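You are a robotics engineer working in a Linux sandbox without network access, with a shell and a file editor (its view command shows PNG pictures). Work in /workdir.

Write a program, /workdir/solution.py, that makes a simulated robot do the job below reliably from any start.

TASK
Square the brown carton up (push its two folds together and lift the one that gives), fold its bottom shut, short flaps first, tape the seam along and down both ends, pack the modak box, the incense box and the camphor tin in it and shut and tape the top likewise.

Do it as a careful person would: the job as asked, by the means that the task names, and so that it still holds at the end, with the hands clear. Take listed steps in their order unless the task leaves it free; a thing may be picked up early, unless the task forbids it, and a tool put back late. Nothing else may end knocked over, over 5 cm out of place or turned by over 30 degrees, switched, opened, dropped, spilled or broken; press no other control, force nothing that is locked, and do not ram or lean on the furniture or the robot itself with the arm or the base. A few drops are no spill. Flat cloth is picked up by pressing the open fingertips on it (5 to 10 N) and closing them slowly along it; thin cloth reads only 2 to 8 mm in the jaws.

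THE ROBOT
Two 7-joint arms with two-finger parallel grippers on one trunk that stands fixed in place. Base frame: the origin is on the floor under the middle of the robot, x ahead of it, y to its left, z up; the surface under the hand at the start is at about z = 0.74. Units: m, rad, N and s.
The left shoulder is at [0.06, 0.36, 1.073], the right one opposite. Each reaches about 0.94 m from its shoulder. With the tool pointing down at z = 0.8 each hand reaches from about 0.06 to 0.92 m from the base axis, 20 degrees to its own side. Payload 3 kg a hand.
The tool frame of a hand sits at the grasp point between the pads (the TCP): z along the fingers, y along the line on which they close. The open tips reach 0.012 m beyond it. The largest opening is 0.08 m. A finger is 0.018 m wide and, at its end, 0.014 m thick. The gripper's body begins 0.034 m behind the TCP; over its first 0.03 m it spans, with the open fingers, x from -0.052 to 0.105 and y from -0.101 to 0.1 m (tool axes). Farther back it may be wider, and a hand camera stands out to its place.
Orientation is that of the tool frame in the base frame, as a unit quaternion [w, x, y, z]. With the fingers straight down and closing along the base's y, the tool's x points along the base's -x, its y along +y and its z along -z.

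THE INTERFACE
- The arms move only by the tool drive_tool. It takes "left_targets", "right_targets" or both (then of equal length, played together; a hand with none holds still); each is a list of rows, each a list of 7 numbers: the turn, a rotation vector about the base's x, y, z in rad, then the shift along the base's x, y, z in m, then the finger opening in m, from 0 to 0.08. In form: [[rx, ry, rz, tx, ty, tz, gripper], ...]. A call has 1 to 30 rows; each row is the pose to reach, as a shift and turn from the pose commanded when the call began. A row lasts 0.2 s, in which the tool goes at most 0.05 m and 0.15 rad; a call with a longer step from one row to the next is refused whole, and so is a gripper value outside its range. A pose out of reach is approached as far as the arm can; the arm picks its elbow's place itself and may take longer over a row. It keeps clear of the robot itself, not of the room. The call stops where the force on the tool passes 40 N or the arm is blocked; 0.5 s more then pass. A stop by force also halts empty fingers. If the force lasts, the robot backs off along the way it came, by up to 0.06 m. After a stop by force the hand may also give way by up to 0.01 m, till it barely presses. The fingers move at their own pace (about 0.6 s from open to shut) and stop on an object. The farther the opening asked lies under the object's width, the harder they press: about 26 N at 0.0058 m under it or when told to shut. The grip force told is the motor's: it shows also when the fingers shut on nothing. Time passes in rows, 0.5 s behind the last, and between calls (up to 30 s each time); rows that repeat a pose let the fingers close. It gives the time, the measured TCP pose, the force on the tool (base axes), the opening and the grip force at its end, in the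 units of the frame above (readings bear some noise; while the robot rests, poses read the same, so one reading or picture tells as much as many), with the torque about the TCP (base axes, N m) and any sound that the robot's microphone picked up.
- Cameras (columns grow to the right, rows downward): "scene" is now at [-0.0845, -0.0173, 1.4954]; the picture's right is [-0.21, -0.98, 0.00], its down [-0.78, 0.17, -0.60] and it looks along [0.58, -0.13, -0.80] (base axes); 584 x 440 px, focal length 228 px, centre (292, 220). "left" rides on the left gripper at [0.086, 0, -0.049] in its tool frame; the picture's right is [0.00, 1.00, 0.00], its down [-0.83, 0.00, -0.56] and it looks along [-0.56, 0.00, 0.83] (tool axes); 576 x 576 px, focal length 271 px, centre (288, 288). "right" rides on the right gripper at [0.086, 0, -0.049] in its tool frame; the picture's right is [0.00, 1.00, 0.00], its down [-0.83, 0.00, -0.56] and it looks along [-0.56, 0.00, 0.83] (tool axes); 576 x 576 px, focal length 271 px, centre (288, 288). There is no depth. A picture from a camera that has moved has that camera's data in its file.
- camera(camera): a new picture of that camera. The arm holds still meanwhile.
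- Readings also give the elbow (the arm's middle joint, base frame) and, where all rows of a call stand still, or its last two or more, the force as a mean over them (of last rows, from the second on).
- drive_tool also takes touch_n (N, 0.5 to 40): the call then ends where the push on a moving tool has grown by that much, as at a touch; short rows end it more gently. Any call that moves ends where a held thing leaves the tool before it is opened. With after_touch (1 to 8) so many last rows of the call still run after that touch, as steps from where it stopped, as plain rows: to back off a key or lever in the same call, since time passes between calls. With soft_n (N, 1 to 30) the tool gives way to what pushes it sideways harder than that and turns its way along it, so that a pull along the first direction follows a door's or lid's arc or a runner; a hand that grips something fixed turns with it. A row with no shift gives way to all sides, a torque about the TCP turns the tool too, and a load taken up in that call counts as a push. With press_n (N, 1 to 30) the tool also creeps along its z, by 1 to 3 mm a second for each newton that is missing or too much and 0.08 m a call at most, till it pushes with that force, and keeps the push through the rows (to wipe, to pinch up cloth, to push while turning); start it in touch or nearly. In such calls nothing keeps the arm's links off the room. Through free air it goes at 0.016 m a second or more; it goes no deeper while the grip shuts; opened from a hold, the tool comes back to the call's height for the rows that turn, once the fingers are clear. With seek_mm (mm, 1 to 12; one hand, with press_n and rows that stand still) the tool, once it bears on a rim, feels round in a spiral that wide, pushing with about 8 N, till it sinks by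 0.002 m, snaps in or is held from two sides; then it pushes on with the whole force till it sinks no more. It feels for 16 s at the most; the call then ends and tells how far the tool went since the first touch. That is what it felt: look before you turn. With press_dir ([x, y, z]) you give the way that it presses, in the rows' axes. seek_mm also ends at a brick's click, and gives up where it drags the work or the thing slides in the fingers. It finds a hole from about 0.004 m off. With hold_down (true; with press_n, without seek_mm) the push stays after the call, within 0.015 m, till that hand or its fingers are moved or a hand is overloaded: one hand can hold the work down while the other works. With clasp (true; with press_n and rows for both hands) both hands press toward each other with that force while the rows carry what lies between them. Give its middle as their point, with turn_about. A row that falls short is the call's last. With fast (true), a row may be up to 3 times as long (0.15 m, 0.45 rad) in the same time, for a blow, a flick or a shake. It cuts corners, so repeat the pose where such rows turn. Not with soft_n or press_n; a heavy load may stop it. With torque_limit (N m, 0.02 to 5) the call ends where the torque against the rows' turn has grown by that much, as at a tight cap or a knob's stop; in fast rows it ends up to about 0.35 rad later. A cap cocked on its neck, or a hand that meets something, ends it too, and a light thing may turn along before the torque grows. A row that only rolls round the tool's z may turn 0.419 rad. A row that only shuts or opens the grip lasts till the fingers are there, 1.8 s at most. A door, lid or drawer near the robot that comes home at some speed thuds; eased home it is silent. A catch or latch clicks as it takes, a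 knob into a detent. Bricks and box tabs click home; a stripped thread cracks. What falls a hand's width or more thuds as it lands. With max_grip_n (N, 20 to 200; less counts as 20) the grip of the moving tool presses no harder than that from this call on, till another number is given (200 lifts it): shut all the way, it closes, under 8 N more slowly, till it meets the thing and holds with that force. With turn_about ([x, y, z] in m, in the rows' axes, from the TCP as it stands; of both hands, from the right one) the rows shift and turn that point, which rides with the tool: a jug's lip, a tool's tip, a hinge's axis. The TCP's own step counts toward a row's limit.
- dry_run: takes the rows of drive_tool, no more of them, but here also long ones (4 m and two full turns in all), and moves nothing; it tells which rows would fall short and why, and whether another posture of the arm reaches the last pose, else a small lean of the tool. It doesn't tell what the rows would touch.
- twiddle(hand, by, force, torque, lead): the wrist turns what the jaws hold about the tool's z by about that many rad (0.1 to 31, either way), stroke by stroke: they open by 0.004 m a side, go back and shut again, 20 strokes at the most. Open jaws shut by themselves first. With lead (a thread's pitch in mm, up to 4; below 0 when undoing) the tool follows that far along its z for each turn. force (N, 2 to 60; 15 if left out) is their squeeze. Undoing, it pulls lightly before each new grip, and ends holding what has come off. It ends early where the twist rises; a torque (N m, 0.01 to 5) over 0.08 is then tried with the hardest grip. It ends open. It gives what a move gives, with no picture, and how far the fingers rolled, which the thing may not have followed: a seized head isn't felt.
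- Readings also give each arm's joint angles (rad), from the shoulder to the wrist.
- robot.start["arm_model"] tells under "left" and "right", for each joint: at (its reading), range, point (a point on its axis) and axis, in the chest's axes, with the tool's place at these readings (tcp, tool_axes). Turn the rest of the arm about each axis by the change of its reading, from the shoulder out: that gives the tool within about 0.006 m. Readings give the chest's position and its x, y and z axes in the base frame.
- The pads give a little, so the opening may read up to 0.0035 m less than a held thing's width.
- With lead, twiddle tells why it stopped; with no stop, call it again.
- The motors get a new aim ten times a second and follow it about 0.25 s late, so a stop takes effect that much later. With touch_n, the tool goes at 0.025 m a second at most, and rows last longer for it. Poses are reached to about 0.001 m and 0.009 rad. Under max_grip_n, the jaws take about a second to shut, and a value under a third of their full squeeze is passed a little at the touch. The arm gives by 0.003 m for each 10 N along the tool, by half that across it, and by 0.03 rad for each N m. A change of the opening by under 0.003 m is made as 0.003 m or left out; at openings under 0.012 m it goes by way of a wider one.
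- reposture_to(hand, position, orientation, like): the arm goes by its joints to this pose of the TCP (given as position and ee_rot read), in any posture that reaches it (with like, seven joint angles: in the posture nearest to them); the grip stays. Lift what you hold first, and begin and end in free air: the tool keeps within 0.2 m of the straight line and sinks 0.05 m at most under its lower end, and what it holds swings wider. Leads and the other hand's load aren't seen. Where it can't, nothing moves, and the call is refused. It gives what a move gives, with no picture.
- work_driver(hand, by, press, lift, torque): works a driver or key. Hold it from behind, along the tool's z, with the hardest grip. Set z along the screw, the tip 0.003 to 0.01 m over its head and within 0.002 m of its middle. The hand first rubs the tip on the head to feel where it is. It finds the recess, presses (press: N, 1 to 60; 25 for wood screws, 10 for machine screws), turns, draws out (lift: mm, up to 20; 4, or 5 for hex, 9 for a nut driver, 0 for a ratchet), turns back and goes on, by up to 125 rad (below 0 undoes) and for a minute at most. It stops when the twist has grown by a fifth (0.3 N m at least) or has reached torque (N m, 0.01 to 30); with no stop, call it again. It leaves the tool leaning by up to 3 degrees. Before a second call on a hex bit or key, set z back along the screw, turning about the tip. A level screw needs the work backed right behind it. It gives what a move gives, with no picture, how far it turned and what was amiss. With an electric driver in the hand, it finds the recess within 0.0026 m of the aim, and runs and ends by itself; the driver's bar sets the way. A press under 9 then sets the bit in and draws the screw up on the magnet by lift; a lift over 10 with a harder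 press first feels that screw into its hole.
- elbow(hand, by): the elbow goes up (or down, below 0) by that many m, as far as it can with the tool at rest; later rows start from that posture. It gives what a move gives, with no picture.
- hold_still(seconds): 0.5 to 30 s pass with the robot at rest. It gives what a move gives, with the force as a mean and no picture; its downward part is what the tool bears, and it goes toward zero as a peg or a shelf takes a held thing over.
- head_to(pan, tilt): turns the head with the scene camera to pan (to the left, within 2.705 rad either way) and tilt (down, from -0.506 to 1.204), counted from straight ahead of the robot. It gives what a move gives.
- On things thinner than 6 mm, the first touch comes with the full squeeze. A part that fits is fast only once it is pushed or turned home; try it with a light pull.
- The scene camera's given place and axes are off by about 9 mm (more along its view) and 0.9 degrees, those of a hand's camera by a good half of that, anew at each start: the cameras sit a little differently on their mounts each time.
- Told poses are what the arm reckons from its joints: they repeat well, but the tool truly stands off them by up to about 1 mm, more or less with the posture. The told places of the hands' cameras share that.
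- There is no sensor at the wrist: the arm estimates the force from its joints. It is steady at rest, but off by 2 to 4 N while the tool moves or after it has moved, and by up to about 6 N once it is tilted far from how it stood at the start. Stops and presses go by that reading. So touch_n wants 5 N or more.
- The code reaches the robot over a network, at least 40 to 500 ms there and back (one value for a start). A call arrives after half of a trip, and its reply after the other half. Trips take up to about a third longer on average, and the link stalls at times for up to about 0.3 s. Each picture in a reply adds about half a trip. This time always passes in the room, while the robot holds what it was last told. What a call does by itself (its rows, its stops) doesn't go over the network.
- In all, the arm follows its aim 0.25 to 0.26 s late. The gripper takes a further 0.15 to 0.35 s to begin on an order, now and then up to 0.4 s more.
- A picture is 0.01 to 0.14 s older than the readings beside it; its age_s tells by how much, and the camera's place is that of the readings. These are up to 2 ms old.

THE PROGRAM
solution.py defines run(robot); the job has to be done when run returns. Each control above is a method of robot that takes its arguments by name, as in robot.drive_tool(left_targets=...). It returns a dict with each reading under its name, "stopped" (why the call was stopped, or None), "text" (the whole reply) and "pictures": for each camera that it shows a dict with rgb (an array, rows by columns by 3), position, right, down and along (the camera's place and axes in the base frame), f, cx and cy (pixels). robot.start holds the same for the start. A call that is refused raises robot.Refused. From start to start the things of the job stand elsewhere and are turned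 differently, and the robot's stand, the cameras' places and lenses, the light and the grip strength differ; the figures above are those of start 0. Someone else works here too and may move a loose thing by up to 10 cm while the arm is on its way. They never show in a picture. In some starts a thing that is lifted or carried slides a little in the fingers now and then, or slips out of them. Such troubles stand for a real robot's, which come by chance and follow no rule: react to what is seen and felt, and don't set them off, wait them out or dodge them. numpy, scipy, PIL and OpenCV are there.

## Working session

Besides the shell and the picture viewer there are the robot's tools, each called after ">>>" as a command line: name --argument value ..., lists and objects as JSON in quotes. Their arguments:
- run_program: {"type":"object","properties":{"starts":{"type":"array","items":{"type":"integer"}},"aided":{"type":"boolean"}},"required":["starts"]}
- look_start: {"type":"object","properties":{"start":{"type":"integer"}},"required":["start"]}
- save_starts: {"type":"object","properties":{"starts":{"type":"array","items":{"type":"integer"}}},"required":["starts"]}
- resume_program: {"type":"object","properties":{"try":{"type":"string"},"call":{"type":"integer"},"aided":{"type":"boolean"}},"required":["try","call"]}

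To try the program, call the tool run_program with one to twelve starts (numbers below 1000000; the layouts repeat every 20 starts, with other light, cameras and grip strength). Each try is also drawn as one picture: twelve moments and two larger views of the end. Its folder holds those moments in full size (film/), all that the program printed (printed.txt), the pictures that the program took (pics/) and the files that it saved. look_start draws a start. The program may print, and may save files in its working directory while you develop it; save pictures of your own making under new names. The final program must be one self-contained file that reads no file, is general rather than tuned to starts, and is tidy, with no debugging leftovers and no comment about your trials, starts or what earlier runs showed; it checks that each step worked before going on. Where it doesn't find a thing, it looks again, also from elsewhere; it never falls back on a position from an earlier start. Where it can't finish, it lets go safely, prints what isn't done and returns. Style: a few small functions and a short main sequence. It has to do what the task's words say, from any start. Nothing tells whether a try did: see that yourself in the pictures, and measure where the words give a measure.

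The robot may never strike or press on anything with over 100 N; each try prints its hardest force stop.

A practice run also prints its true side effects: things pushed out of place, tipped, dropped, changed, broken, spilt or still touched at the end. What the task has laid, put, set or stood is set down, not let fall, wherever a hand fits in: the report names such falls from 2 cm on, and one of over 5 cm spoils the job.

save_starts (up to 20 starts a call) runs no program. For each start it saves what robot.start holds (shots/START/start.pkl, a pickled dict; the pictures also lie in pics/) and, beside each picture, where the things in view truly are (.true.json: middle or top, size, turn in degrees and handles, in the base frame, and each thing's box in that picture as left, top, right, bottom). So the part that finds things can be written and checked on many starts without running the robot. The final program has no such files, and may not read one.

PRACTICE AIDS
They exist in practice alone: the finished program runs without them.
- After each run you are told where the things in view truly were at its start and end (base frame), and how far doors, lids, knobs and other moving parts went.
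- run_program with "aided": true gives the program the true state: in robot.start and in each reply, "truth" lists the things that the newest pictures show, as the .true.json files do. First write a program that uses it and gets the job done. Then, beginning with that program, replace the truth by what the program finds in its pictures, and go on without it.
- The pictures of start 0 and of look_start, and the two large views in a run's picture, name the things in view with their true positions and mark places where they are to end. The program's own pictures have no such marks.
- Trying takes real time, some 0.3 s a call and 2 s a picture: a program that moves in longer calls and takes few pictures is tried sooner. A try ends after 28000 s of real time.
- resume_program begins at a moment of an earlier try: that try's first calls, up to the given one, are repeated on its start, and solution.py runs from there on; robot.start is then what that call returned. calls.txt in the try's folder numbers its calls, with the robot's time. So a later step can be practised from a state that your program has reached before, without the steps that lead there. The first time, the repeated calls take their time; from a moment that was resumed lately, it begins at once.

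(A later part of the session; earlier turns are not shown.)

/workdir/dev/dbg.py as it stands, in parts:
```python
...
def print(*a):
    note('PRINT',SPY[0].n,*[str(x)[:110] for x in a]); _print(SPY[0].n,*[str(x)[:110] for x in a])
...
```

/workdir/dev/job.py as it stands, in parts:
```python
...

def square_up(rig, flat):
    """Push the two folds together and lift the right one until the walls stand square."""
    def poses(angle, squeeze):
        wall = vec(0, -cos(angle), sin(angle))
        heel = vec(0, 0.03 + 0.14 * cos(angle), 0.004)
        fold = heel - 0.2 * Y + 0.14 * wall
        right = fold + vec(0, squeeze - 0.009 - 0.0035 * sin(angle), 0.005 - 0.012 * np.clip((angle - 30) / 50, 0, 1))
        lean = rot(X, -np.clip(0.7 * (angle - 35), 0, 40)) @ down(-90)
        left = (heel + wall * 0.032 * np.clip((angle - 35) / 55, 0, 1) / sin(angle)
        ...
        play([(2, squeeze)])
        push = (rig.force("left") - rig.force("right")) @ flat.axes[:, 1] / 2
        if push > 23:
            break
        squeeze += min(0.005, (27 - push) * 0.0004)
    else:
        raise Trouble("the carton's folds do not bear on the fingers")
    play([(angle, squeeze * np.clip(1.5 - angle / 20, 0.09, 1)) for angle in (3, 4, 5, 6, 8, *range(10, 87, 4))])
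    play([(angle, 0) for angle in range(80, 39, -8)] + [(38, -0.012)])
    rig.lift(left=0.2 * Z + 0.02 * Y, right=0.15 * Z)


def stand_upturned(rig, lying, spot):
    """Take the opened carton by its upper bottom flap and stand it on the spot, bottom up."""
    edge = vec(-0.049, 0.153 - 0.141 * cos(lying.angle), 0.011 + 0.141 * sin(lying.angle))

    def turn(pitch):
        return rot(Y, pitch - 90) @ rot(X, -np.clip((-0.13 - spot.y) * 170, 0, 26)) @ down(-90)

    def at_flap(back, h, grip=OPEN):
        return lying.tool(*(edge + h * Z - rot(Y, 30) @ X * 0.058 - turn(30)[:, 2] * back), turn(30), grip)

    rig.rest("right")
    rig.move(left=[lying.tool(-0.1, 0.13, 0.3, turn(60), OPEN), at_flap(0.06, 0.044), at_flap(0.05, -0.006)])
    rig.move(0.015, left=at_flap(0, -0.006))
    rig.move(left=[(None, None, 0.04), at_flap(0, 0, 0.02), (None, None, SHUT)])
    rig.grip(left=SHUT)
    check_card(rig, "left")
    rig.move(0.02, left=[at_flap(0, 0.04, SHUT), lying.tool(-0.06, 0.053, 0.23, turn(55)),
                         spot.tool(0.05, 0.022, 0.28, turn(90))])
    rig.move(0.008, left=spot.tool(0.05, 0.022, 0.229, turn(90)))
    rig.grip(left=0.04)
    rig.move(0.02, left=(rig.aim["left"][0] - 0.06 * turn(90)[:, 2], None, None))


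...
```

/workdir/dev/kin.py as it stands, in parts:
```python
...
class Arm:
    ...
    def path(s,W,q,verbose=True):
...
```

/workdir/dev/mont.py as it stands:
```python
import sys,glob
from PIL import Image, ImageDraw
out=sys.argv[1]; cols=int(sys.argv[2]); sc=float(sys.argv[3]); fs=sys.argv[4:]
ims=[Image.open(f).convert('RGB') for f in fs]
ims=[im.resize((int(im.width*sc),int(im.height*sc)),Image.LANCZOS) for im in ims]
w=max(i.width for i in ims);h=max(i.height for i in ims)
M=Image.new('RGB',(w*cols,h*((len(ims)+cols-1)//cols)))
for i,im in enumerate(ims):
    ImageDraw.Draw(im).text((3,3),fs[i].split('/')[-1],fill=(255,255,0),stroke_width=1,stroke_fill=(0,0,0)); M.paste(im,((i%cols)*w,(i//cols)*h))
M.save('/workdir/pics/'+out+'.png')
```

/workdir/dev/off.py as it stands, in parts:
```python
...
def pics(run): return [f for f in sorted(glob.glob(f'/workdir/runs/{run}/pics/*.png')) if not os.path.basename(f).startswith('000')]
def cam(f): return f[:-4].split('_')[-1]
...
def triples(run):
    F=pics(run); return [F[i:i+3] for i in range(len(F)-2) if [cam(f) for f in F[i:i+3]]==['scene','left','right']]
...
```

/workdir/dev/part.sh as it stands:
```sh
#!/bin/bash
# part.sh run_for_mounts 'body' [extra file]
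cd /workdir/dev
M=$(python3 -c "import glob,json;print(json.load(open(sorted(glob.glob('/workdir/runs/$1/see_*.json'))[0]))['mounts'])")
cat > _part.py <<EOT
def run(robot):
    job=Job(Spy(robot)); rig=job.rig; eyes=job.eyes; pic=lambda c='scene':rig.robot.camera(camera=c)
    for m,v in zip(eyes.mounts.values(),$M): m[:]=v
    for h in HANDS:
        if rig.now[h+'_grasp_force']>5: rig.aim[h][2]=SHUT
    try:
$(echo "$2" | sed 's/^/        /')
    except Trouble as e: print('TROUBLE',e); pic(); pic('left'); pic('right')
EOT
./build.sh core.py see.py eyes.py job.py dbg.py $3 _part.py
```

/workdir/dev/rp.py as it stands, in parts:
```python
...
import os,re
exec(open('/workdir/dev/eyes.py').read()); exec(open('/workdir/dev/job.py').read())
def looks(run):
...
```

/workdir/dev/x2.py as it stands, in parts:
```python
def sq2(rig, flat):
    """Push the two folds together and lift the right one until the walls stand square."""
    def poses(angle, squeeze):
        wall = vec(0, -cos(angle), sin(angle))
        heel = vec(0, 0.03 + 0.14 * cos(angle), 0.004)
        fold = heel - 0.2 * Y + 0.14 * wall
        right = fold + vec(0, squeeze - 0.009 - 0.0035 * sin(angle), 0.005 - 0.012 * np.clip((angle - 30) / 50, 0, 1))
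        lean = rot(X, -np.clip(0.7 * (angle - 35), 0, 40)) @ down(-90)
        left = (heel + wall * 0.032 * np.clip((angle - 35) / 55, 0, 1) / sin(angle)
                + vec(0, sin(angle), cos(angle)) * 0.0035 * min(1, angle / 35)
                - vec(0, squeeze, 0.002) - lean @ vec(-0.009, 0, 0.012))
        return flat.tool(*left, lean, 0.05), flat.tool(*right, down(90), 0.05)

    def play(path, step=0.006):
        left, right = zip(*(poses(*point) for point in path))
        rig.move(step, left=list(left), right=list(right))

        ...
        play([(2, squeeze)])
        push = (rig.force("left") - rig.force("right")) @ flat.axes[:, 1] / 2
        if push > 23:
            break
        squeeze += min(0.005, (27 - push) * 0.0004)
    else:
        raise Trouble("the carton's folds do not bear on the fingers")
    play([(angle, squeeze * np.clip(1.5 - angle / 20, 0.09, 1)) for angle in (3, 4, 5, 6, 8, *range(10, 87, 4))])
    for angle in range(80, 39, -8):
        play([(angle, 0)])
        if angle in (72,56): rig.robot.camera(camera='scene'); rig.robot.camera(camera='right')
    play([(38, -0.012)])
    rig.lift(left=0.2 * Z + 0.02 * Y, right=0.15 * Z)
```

>>> resume_program --try "081_start108" --call 42

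```text
start 108: the program ran to its end; ended at 91 s after 20 calls; force stops 1, the hardest at 41 N; side effects: prasad carton right is still touched; prasad carton left is still touched; picture: runs/085_start108/film.png
truly, at the start (base frame, m): brown carton middle [0.42, -0.091, 0.742], turned -104.0 degrees; modak box middle [0.331, 0.151, 0.76], turned -81.0 degrees; brown carton inside top [0.38, -0.081, 0.813], turned -104.0 degrees; incense box middle [0.431, 0.163, 0.755], turned -102.0 degrees; camphor tin middle [0.578, 0.145, 0.757], turned -102.0 degrees; brown carton front top flap middle [0.502, -0.112, 0.742], turned to 0.0 degrees (shut 90.0, open 0.0); brown carton left top flap middle [0.505, -0.082, 0.748], turned to 0.0 degrees (shut 90.0, open 0.0); brown carton back top flap middle [0.468, -0.248, 0.751], turned to 0.0 degrees (shut 90.0, open 0.0); brown carton left wall middle [0.428, -0.062, 0.748], turned to 2.0 degrees (shut 90.0, open 0.0); brown carton back wall middle [0.387, -0.227, 0.751], turned to 178.0 degrees (shut 90.0, open 0.0); carton leaflet middle [0.806, -0.125, 0.873], turned -87.0 degrees; brown carton left bottom flap middle [0.35, -0.043, 0.748], turned to 0.0 degrees (shut 90.0, open 0.0); brown carton front bottom flap middle [0.339, -0.071, 0.742], turned to 0.0 degrees (shut 90.0, open 0.0); brown carton back bottom flap middle [0.305, -0.207, 0.751], turned to 0.0 degrees (shut 90.0, open 0.0); red tape gun middle [0.459, -0.445, 0.769], turned 22.0 degrees
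truly, at the end (base frame, m): brown carton middle [0.458, -0.12, 0.742], turned -90.0 degrees; modak box middle [0.331, 0.151, 0.76], turned -81.0 degrees; incense box middle [0.431, 0.163, 0.755], turned -102.0 degrees; brown carton left wall middle [0.458, -0.055, 0.805], turned to 58.8 degrees (shut 90.0, open 0.0); brown carton right wall middle [0.458, -0.258, 0.803], turned to 58.8 degrees (shut 90.0, open 0.0); brown carton left top flap middle [0.538, -0.055, 0.805], turned to 0.0 degrees (shut 90.0, open 0.0); brown carton left bottom flap middle [0.378, -0.055, 0.805], turned to 0.0 degrees (shut 90.0, open 0.0); brown carton back wall middle [0.458, -0.192, 0.865], turned to 121.2 degrees (shut 90.0, open 0.0); brown carton right top flap middle [0.538, -0.258, 0.802], turned to 0.0 degrees (shut 90.0, open 0.0); brown carton right bottom flap middle [0.378, -0.258, 0.802], turned to -0.0 degrees (shut 90.0, open 0.0); brown carton front top flap middle [0.542, -0.12, 0.742], turned to 0.1 degrees (shut 90.0, open 0.0); brown carton back top flap middle [0.542, -0.193, 0.865], turned to 0.1 degrees (shut 90.0, open 0.0); brown carton front bottom flap middle [0.374, -0.12, 0.742], turned to 0.2 degrees (shut 90.0, open 0.0); brown carton back bottom flap middle [0.374, -0.192, 0.865], turned to 0.0 degrees (shut 90.0, open 0.0); red tape gun middle [0.459, -0.445, 0.769], turned 22.0 degrees; carton leaflet middle [0.806, -0.125, 0.873], turned -87.0 degrees
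truly, parts that move: brown carton front top flap turns from 90 (shut) to 0 (open) degrees: 0 at the start, 0 to 0.1 on the way, 0.1 at the end; brown carton left top flap turns from 90 (shut) to 0 (open) degrees: 0 at the start, 0 to 0 on the way, 0 at the end; brown carton back top flap turns from 90 (shut) to 0 (open) degrees: 0 at the start, 0 to 0.1 on the way, 0.1 at the end; brown carton left wall turns from 90 (shut) to 0 (open) degrees: 2 at the start, 2 to 93.5 on the way, 58.8 at the end; brown carton back wall turns from 90 (shut) to 0 (open) degrees: 178 at the start, 86.5 to 178 on the way, 121.2 at the end; brown carton left bottom flap turns from 90 (shut) to 0 (open) degrees: 0 at the start, 0 to 0 on the way, 0 at the end; brown carton front bottom flap turns from 90 (shut) to 0 (open) degrees: 0 at the start, 0 to 0.2 on the way, 0.2 at the end; brown carton back bottom flap turns from 90 (shut) to 0 (open) degrees: 0 at the start, 0 to 0 on the way, 0 at the end
17 TROUBLE stopped in row 3 (right hand): the force on the tool passed its limit at 41 N (the readings are from after the
```

```bash
cd /workdir/runs/085_start108; cut -c1-170 log.txt | tail -24
```

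```text
  box 4 0.459 -0.121 -0.4 top0.013 a2 []  q 100 100 20 19 
   . [5] l [0.461 0.071 1.03 ] F[0. 0. 0.] T-0.22 w0.0500 r [ 0.458 -0.312  1.03 ] F[-0.  0.  1.] T-0.10 w0.0500  
   q [ 0.61 -0.11  0.01  2.31  0.    0.94 -0.96] [ 0.2  -0.4  -0.07  2.6  -0.04  0.94 -1.41]
   . [6] l [0.461 0.07  0.811] F[ 1. -1. -0.] T0.08 w0.0500 r [ 0.457 -0.311  0.81 ] F[-0.  0.  0.] T-0.01 w0.0500  
   q [ 0.6   0.35  0.03  2.41 -0.02  0.39 -0.94] [ 0.2   0.18 -0.07  2.71  0.05  0.25 -1.47]
   . [7] l [0.461 0.071 0.754] F[ 0. -0. -2.] T0.13 w0.0500 r [ 0.458 -0.311  0.754] F[ 0. -1.  1.] T-0.09 w0.0500  
   q [ 0.62  0.51  0.    2.37  0.    0.27 -0.95] [ 0.16  0.38 -0.02  2.66  0.08  0.1  -1.5 ]
   . [8] l [0.461 0.058 0.754] F[-1. 10.  1.] T0.35 w0.0500 r [ 0.458 -0.299  0.753] F[  0. -13.   2.] T0.16 w0.0500  
   q [ 0.65  0.52  0.    2.34 -0.    0.29 -0.93] [ 0.2   0.39 -0.03  2.66  0.08  0.1  -1.46]
   . [9] l [0.461 0.058 0.754] F[ 0. 23.  4.] T0.45 w0.0500 r [ 0.458 -0.298  0.753] F[  1. -28.   2.] T0.08 w0.0500  
   q [ 0.65  0.52 -0.01  2.34 -0.01  0.3  -0.92] [ 0.21  0.39 -0.04  2.66  0.07  0.1  -1.45]
   . [10] l [ 0.461 -0.005  0.765] F[-1. 12. -1.] T0.35 w0.0500 r [ 0.46  -0.304  0.865] F[  1. -12.  13.] T-0.02 w0.0500  
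   q [ 0.33  0.58  0.37  2.31  0.18  0.12 -1.12] [ 0.22  0.   -0.08  2.72  0.    0.42 -1.42]
   . [11] l [ 0.461 -0.065  0.777] F[-0.  2. -0.] T0.16 w0.0500 r [ 0.458 -0.303  0.877] F[-1. -2.  4.] T0.00 w0.0503  
   q [-0.08  0.86  0.8   2.27  0.16 -0.1  -1.31] [ 0.22 -0.04 -0.08  2.72 -0.01  0.46 -1.41]
   . [12] l [ 0.46  -0.053  0.774] F[ 1. -0.  1.] T0.03 w0.0500 r [ 0.458 -0.303  0.876] F[-3. -2.  6.] T0.03 w0.0503  
   q [-0.01  0.79  0.74  2.28  0.18 -0.07 -1.27] [ 0.22 -0.04 -0.08  2.72 -0.    0.47 -1.42]
   . [13] l [ 0.46  -0.038  0.771] F[-1. -2. -1.] T0.14 w0.0500 r [ 0.458 -0.303  0.876] F[-3. -3. 13.] T0.10 w0.0503  
   q [ 0.09  0.7   0.63  2.29  0.19  0.   -1.23] [ 0.22 -0.03 -0.08  2.72  0.    0.47 -1.43]
   . [16] l [ 0.46  -0.022  0.769] F[ 1. -2.  0.] T0.17 w0.0500 r [ 0.459 -0.303  0.876] F[-6. -5. 25.] T0.18 w0.0511  
   q [ 0.23  0.63  0.49  2.3   0.25  0.07 -1.22] [ 0.22 -0.03 -0.08  2.71  0.02  0.48 -1.44]
  !! [17] l [ 0.46  -0.011  0.766] F[ 1. -1.  2.] T0.21 w0.0500 r [ 0.459 -0.304  0.875] F[-1. -1.  1.] T-0.09 w0.0500  stopped in row 3 (right hand): the force on the to
  !q [ 0.31  0.6   0.4   2.3   0.23  0.11 -1.17] [ 0.21 -0.02 -0.07  2.7   0.03  0.49 -1.46]
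PRINT 17 TROUBLE stopped in row 3 (right hand): the force on the tool passed its limit at 41 N (the readings are from after the
```

```bash
cd /workdir/runs/085_start108/pics; ls *.png | tail -6; python3 ../../../dev/mont.py a 3 0.9 $(ls *.png | tail -5)
```

```text
057_right.png
070_scene.png
071_right.png
074_scene.png
075_left.png
076_right.png
```

View /workdir/pics/a.png

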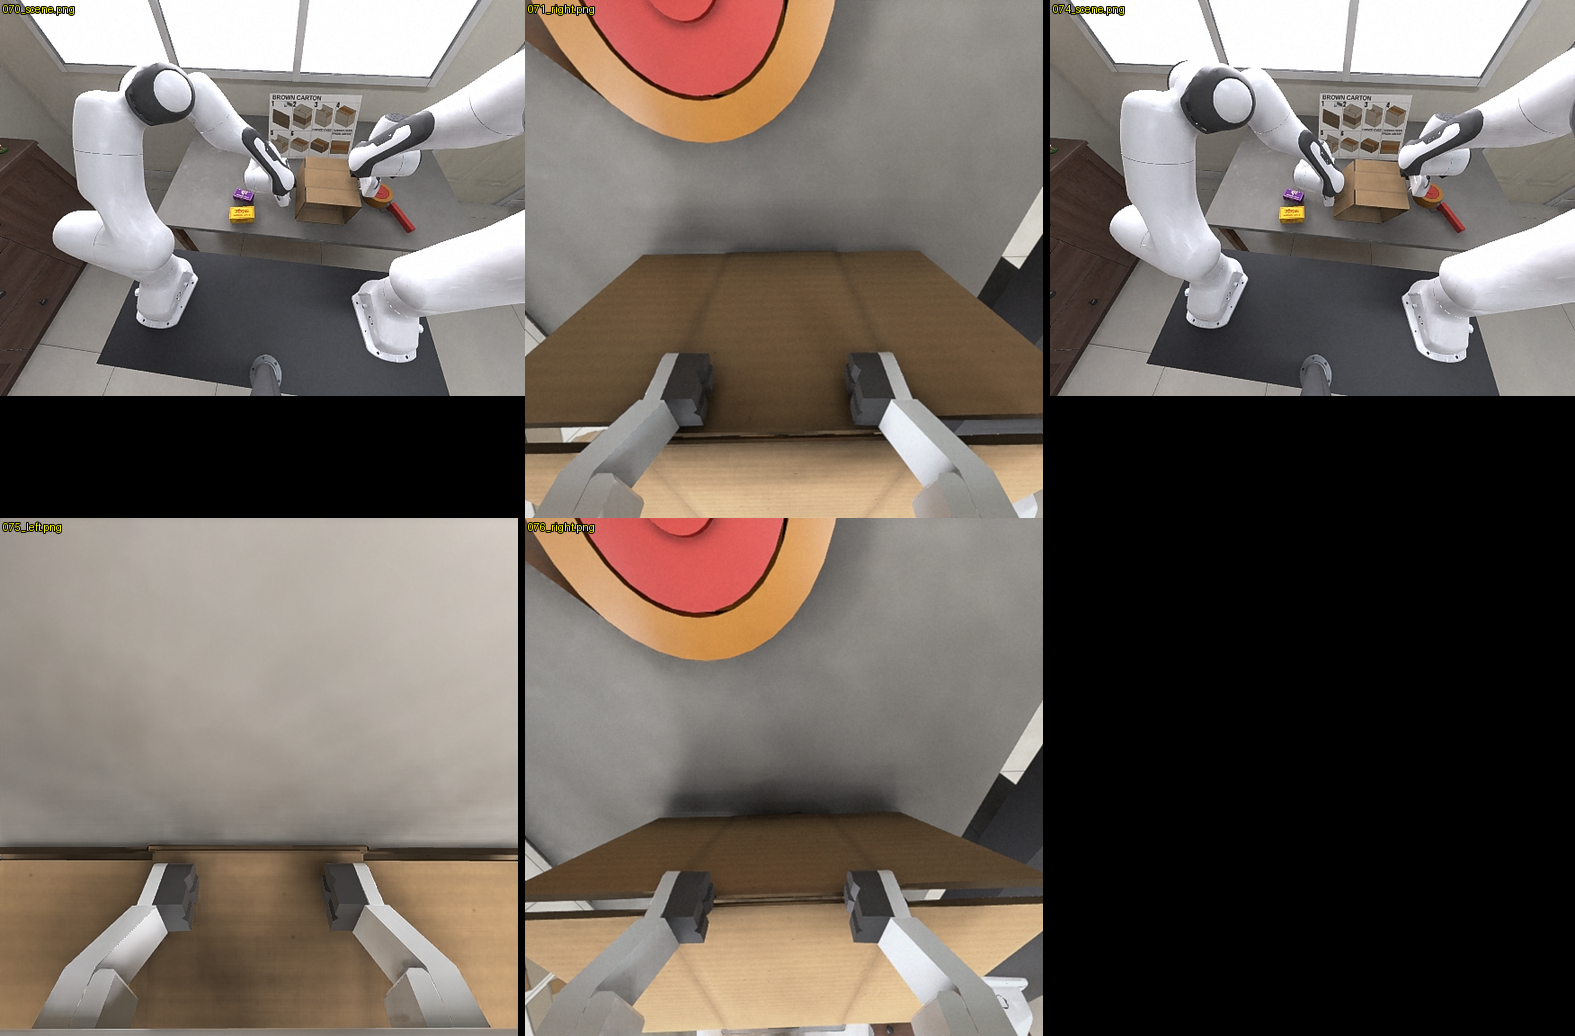

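```bash
cd /workdir/dev; python3 - <<'E'
def edit(f,*pairs):
    s=open(f).read()
    for a,b in pairs:
        assert s.count(a)==1,(f,a)
        s=s.replace(a,b)
    open(f,'w').write(s)
edit('job.py',
("    def poses(angle, squeeze):","    def poses(angle, squeeze, sunk=0.01):"),
("0.005 - 0.012 * np.clip((angle - 30) / 50, 0, 1))","0.005 - sunk * np.clip((angle - 30) / 50, 0, 1))"),
("play([(angle, 0) for angle in range(80, 39, -8)] + [(38, -0.012)])","play([(angle, 0, 0.003) for angle in range(80, 39, -8)] + [(38, -0.012)])"))
s=open('/workdir/dev/job.py').read(); a=s.index('def square_up'); b=s.index('def stand_upturned')
f=s[a:b].replace('square_up','sq2').replace("    play([(angle, 0, 0.003) for angle in range(80, 39, -8)] + [(38, -0.012)])\n","    for angle in range(80, 39, -8):\n        play([(angle, 0, 0.003)])\n    play([(38, -0.012)])\n")
open('/workdir/dev/x2.py','w').write(f)
E
./part.sh 081_start108 'b=eyes.carton(Place(.46,-.13),ERECTING); sq2(rig,b); job.let_go(); eyes.carton(Place(.46,-.16),ERECTING)' x2.py
```

```text
(no output)
```

>>> resume_program --try "081_start108" --call 42

```text
start 108: the program ran to its end; ended at 105 s after 27 calls; force stops 0; side effects: none; picture: runs/086_start108/film.png
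truly, at the start (base frame, m): brown carton middle [0.42, -0.091, 0.742], turned -104.0 degrees; modak box middle [0.331, 0.151, 0.76], turned -81.0 degrees; brown carton inside top [0.38, -0.081, 0.813], turned -104.0 degrees; incense box middle [0.431, 0.163, 0.755], turned -102.0 degrees; camphor tin middle [0.578, 0.145, 0.757], turned -102.0 degrees; brown carton front top flap middle [0.502, -0.112, 0.742], turned to 0.0 degrees (shut 90.0, open 0.0); brown carton left top flap middle [0.505, -0.082, 0.748], turned to 0.0 degrees (shut 90.0, open 0.0); brown carton back top flap middle [0.468, -0.248, 0.751], turned to 0.0 degrees (shut 90.0, open 0.0); brown carton left wall middle [0.428, -0.062, 0.748], turned to 2.0 degrees (shut 90.0, open 0.0); brown carton back wall middle [0.387, -0.227, 0.751], turned to 178.0 degrees (shut 90.0, open 0.0); carton leaflet middle [0.806, -0.125, 0.873], turned -87.0 degrees; brown carton left bottom flap middle [0.35, -0.043, 0.748], turned to 0.0 degrees (shut 90.0, open 0.0); brown carton front bottom flap middle [0.339, -0.071, 0.742], turned to 0.0 degrees (shut 90.0, open 0.0); brown carton back bottom flap middle [0.305, -0.207, 0.751], turned to 0.0 degrees (shut 90.0, open 0.0); red tape gun middle [0.459, -0.445, 0.769], turned 22.0 degrees
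truly, at the end (base frame, m): modak box middle [0.331, 0.151, 0.76], turned -81.0 degrees; brown carton inside top [0.417, -0.086, 0.813], turned -90.0 degrees; incense box middle [0.431, 0.163, 0.755], turned -102.0 degrees; camphor tin middle [0.578, 0.145, 0.757], turned -102.0 degrees; brown carton back wall middle [0.458, -0.196, 0.832], turned to 141.7 degrees (shut 90.0, open 0.0); brown carton back top flap middle [0.542, -0.196, 0.832], turned to 0.0 degrees (shut 90.0, open 0.0); brown carton back bottom flap middle [0.374, -0.195, 0.832], turned to 0.0 degrees (shut 90.0, open 0.0); brown carton left wall middle [0.459, -0.04, 0.789], turned to 38.3 degrees (shut 90.0, open 0.0); brown carton right wall middle [0.458, -0.242, 0.786], turned to 38.3 degrees (shut 90.0, open 0.0); brown carton left bottom flap middle [0.379, -0.039, 0.789], turned to 0.0 degrees (shut 90.0, open 0.0); brown carton left top flap middle [0.539, -0.04, 0.789], turned to 0.0 degrees (shut 90.0, open 0.0); brown carton right top flap middle [0.538, -0.243, 0.785], turned to 0.0 degrees (shut 90.0, open 0.0); brown carton right bottom flap middle [0.378, -0.241, 0.785], turned to -0.0 degrees (shut 90.0, open 0.0); red tape gun middle [0.459, -0.445, 0.769], turned 22.0 degrees; brown carton front bottom flap middle [0.375, -0.085, 0.742], turned to 0.0 degrees (shut 90.0, open 0.0); brown carton front top flap middle [0.543, -0.087, 0.742], turned to 0.1 degrees (shut 90.0, open 0.0)
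truly, parts that move: brown carton front top flap turns from 90 (shut) to 0 (open) degrees: 0 at the start, 0 to 0.1 on the way, 0.1 at the end; brown carton left top flap turns from 90 (shut) to 0 (open) degrees: 0 at the start, 0 to 0 on the way, 0 at the end; brown carton back top flap turns from 90 (shut) to 0 (open) degrees: 0 at the start, 0 to 0 on the way, 0 at the end; brown carton left wall turns from 90 (shut) to 0 (open) degrees: 2 at the start, 2 to 93.9 on the way, 38.3 at the end; brown carton back wall turns from 90 (shut) to 0 (open) degrees: 178 at the start, 86.1 to 178 on the way, 141.7 at the end; brown carton left bottom flap turns from 90 (shut) to 0 (open) degrees: 0 at the start, 0 to 0 on the way, 0 at the end; brown carton front bottom flap turns from 90 (shut) to 0 (open) degrees: 0 at the start, 0 to 0.1 on the way, 0 at the end; brown carton back bottom flap turns from 90 (shut) to 0 (open) degrees: 0 at the start, 0 to 0 on the way, 0 at the end
```

```bash
cd /workdir/runs/086_start108; grep -v "^   q" log.txt | cut -c1-170 | tail -18
```

```text
   . [6] l [0.461 0.07  0.81 ] F[ 1. -1. -0.] T-0.02 w0.0500 r [ 0.458 -0.312  0.81 ] F[0. 0. 0.] T0.05 w0.0500  
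   . [7] l [0.461 0.07  0.754] F[ 0. -0. -2.] T0.14 w0.0500 r [ 0.458 -0.312  0.753] F[ 0. -1.  1.] T-0.10 w0.0500  
   . [8] l [0.461 0.058 0.754] F[-0. 10.  1.] T0.33 w0.0500 r [ 0.458 -0.299  0.754] F[  1. -14.   2.] T0.18 w0.0500  
   . [9] l [0.462 0.058 0.754] F[-1. 23.  4.] T0.39 w0.0500 r [ 0.458 -0.298  0.754] F[  1. -28.   2.] T0.13 w0.0500  
   . [10] l [ 0.462 -0.006  0.766] F[-1. 12. -0.] T0.25 w0.0500 r [ 0.459 -0.304  0.866] F[  1. -10.  10.] T-0.02 w0.0500  
   . [11] l [ 0.46  -0.066  0.777] F[ 0.  1. -0.] T0.16 w0.0500 r [ 0.458 -0.303  0.878] F[-1. -0.  0.] T-0.07 w0.0500  
   . [12] l [ 0.461 -0.054  0.775] F[ 0.  1. -0.] T0.02 w0.0500 r [ 0.458 -0.303  0.883] F[-0. -0. -0.] T-0.08 w0.0500  
   . [13] l [ 0.46  -0.038  0.771] F[-0. -1. -2.] T0.22 w0.0500 r [ 0.458 -0.303  0.879] F[-1. -0.  0.] T-0.17 w0.0500  
   . [14] l [ 0.461 -0.022  0.769] F[-0.  0. -1.] T-0.12 w0.0500 r [ 0.458 -0.303  0.872] F[-0.  0. -0.] T-0.27 w0.0500  
   . [15] l [ 0.46  -0.006  0.766] F[ 0. -2.  1.] T0.06 w0.0500 r [ 0.458 -0.303  0.863] F[-0.  0.  0.] T-0.10 w0.0500  
   . [16] l [0.46  0.01  0.763] F[ 1. -2.  1.] T0.04 w0.0500 r [ 0.458 -0.302  0.852] F[-0. -0.  2.] T0.01 w0.0500  
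   . [17] l [0.461 0.025 0.76 ] F[-1. -1.  0.] T0.10 w0.0500 r [ 0.458 -0.302  0.838] F[ 0. -1.  1.] T0.08 w0.0500  
   . [18] l [0.46  0.041 0.759] F[ 0. -1. -0.] T-0.08 w0.0500 r [ 0.458 -0.314  0.833] F[0. 0. 1.] T0.02 w0.0500  
   . [19] l [0.46  0.061 0.958] F[-0. -2.  0.] T-0.03 w0.0500 r [ 0.457 -0.314  0.983] F[1. 0. 0.] T-0.08 w0.0500  
   . [20] l [0.46  0.061 0.958] F[-1. -2.  1.] T-0.04 w0.0640 r [ 0.458 -0.314  0.983] F[1. 0. 0.] T-0.05 w0.0640  
   . [21] l [0.461 0.061 1.05 ] F[ 2. -1.  0.] T-0.08 w0.0640 r [ 0.458 -0.314  1.05 ] F[2. 0. 1.] T-0.08 w0.0640  
   . [24] l [ 0.46  -0.011  1.14 ] F[ 0. -0. -2.] T0.06 w0.0799 r [ 0.46 -0.31  1.14] F[ 0. -1. -0.] T0.05 w0.0799  
  box 27 0.459 -0.153 -0.7 top0.013 a38 []  q 96 96 18 25 
```

```bash
cd /workdir/dev; for s in 101 104 105 107 109; do echo "== $s"; awk '{printf "%s:%.1f%s ",$1,$2-t,substr($4,1,1)=="d"?"":substr($4,1,1); t=$2}' ../runs/081_start$s/calls.txt | sed -E 's/[0-9]+:[0-9.]+c /c/g; s/ccc([0-9]+)/\n@\1/g; s/ c?[0-9]+:([0-9.]+)/ \1/g' | grep -E '^@[0-9]+:[0-9.]+ [0-9.]+r [0-9.]+r' | cut -c1-150; done; cat > sl.py <<'E'
from off import *
# single hand pictures (close_in) of a run
for run in sys.argv[1:]:
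    F=pics(run); T={f for t in triples(run) for f in t}
    print(run,[os.path.basename(f)[:-4] for f in F[10:] if f not in T and cam(f)!='scene'])
E
python3 sl.py 081_start10{1,4,5,7,9}
```

```text
== 101
@147:1.3 2.0r 1.7r 2.5 1.8 1.4 1.8 1.5 4.0 1.5r 4.1 1.0r 1.9 2.6 2.3 1.9 0.9 0.9 4.3 1.9 0.9 0.9 0.8 0.9 1.1 0.9 0.8 0.9 2.7 6.5 1.5 0.9 1.3 2.1 2.7 0
@262:1.4 1.9r 2.2r 1.9 1.8 1.5 0.9 1.3 2.0 2.1 1.7 1.0 1.4r 0.9r 2.8 
@283:1.1 1.7r 1.4r 2.0 1.8 1.4 0.9 1.3 1.6 1.9 3.4 2.5 2.6 2.9 1.3 1.0 2.4r 1.0r 2.1 
@308:1.1 1.7r 1.4r 1.8 1.8 1.5 0.9 1.7 1.8 1.9 3.2 2.4 2.6 2.9 1.3 1.1 2.4r 0.9r 2.2 
@333:1.2 1.7r 1.4r 1.9 1.8 1.5 0.9 1.2 1.8 1.9 6.4 2.5 2.6 2.9 1.3 1.1 4.7r 0.9r 2.2 
@409:1.3 2.0r 1.7r 2.5 1.7 1.2 1.4 1.9 3.9 1.3r 4.3 0.9r 2.1 2.7 2.2 1.9 0.9 0.9 4.3 1.9 0.9 0.9 0.9 0.9 0.8 0.9 0.9 0.9 0.8 0.9 2.7 6.5 1.3 0.9 0.8 1
@481:1.2 2.0r 1.7r c
== 104
@147:1.5 2.2r 1.8r 2.5 1.8 1.5 1.6 1.6 4.1 1.6r 4.1 1.1r 2.3 2.8 2.1 2.0 1.0 1.0 4.3 2.0 1.0 1.0 0.9 1.0 2.8 6.3 1.4 1.0 1.3 2.2 2.8 1.0 6.7 1.8 3.6 6
@256:1.6 2.2r 1.4r 2.7 1.9 1.6 1.0 1.4 1.9 2.7 4.4 2.5 2.3 3.0 2.1 1.2 3.1r 1.0r 3.1 
@281:2.1 2.2r 1.4r 2.0 1.9 1.7 0.9 1.8 2.3 1.9 3.2 2.6 2.7 3.0 1.4 1.2 3.1r 1.0r 2.6 
@306:1.2 2.1r 1.4r 2.1 1.9 1.7 0.9 1.4 1.7 2.0 6.4 2.5 3.1 3.0 1.2 1.2 4.5r 1.1r 2.3 
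@381:2.2 2.3r 1.9r 2.7 1.8 1.9 1.6 1.7 2.4 1.3 1.6 1.0r 1.9r 2.8 
@401:1.5 2.2r 1.9r 3.0 1.9 2.1 1.7 1.6 1.8 1.2 2.0 1.0r 1.8r 2.8 
@421:1.4 3.0r 1.9r 3.1 1.9 2.1 1.6 2.1 4.0 1.9r 4.2 1.0r 2.3 2.8 2.3 2.0 1.0 1.0 4.3 2.0 1.0 0.9 1.0 1.0 2.8 6.2 1.4 1.2 1.0 0.9 1.0 1.4 2.2 2.8 0.9 6
@487:1.4 3.0r 1.9r c
== 105
@147:1.5 2.1r 1.9r 2.8 1.8 1.4 2.0 1.6 4.1 1.7 4.0r 4.1 1.0r 2.1 2.8 2.3 2.0 0.9 0.9 4.4 2.0 0.9 0.9 1.0 0.9 1.0 0.9 0.9 0.9 2.7 6.6 1.4 0.9 1.3 2.1 2
@263:1.5 1.9r 2.2r 2.1 1.9 1.9 2.1 1.7 1.0 1.3 1.9 1.9 3.8 2.5 2.7 3.2 1.3 1.1 2.4r 1.7r 2.1 
@292:1.1 2.0r 1.6r 2.3 1.8 1.6 0.9 1.8 1.9 2.1 3.3 2.6 2.6 2.9 1.4 1.1 2.4r 1.0r 2.2 
@317:1.2 1.9r 1.5r 2.2 1.8 1.6 1.0 1.3 1.6 2.0 1.1 1.5 1.2 2.0r 1.0r 2.4 
@339:1.2 2.0r 1.4r 2.0 1.9 1.6 1.1 1.3 1.8 2.0 6.3 2.5 3.0 2.9 1.4 1.1 4.9r 0.9r 2.4 
@414:1.4 2.0r 1.8r 2.8 1.6 1.8 1.7 2.3 3.9 1.4r 4.1 1.0r 2.1 2.8 2.2 1.9 1.0 1.0 4.4 1.9 1.0 0.9 0.9 1.0 1.0 0.9 1.0 0.9 0.9 2.7 6.6 1.3 1.4 2.2 2.7 1
@483:1.4 2.1r 2.0r c
== 107
@148:1.9 2.2r 1.6r 2.1 1.4 1.5 1.3 1.4 3.9 1.2r 4.3 0.8r 2.0 2.5 2.0 1.7 0.8 0.9 4.2 1.7 0.8 0.7 2.6 5.9 1.2 0.7 1.2 1.9 2.6 0.7 0.8 6.5 1.6 3.3 6.6 2
@255:2.0 2.1r 1.1r 1.5 1.6 1.3 0.8 1.1 1.7 1.6 0.9 1.2 1.0r 0.7r 2.2 
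@276:0.9 2.1r 1.2r 1.5 1.6 1.3 0.7 1.2 1.6 1.8 3.5 2.4 2.5 2.8 1.1 1.1 3.1r 0.8r 2.2 
@301:0.9 2.1r 1.1r 2.0 1.6 1.3 0.8 1.5 1.7 1.3 1.2 1.5 1.6r 0.8r 2.4 
@322:0.9 2.0r 1.2r 1.9 1.7 1.3 0.7 1.6 1.7 1.7 3.1 2.4 2.9 2.7 1.0 0.9 3.2r 0.8r 2.2 
@347:0.9 2.0r 1.1r 2.0 1.6 1.3 0.8 1.1 1.7 1.7 6.3 2.3 2.3 2.7 1.2 1.0 4.4r 0.7r 3.0 
@422:1.1 2.2r 1.4r 2.4 1.4 1.1 1.7 1.5 3.8 1.4r 4.1 0.8r 1.9 2.6 1.9 1.8 0.7 0.8 4.1 1.8 0.8 0.7 2.5 5.8 1.2 0.7 1.2 1.9 2.6 0.7 0.8 6.6 1.5 3.4 6.5 3
@484:1.1 2.2r 1.5r c
== 109
@148:1.5 2.3r 1.7r 2.8 1.7 1.2 1.7 1.8 3.9 1.5r 4.2 1.0r 2.1 2.8 2.3 1.9 0.9 0.9 4.4 1.9 0.9 1.0 0.9 1.0 2.7 6.1 1.4 0.9 1.3 2.2 2.7 1.0 6.8 1.7 3.6 6
@255:2.3 2.5r 1.3r 2.1 1.9 1.6 0.9 1.3 1.9 1.9 3.8 2.7 2.7 3.0 1.5 0.9 4.4r 1.0r 2.7 
@280:1.2 2.5r 1.3r 2.5 1.9 1.6 0.9 1.7 1.9 2.0 2.0 1.4 1.1 2.8r 1.0r 2.8 
@302:1.2 2.4r 1.4r 2.6 1.9 1.6 0.9 1.7 2.0 1.9 3.2 2.5 2.7 3.0 1.3 1.0 4.3r 0.9r 3.3 
@327:2.0 2.4r 1.4r 2.3 1.9 1.6 1.0 1.3 1.8 2.1 6.4 2.5 3.0 3.0 1.1 1.1 4.4r 0.9r 3.3 
081_start101 ['179_right', '181_right', '303_left', '305_left', '324_left', '326_left', '350_left', '352_left', '376_left', '378_left', '454_right', '456_right']
081_start104 ['179_right', '181_right', '296_left', '298_left', '322_left', '324_left', '348_left', '350_left', '425_right', '427_right', '445_right', '447_right', '465_right', '467_right']
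081_start105 ['178_right', '180_right', '303_left', '305_left', '307_left', '309_left', '333_left', '335_left', '359_left', '361_left', '381_left', '383_left', '458_right', '460_right']
081_start107 ['178_right', '180_right', '293_left', '295_left', '314_left', '316_left', '340_left', '342_left', '361_left', '363_left', '387_left', '389_left', '464_right', '466_right']
081_start109 ['180_right', '182_right', '296_left', '298_left', '322_left', '324_left', '344_left', '346_left', '370_left', '372_left']
```

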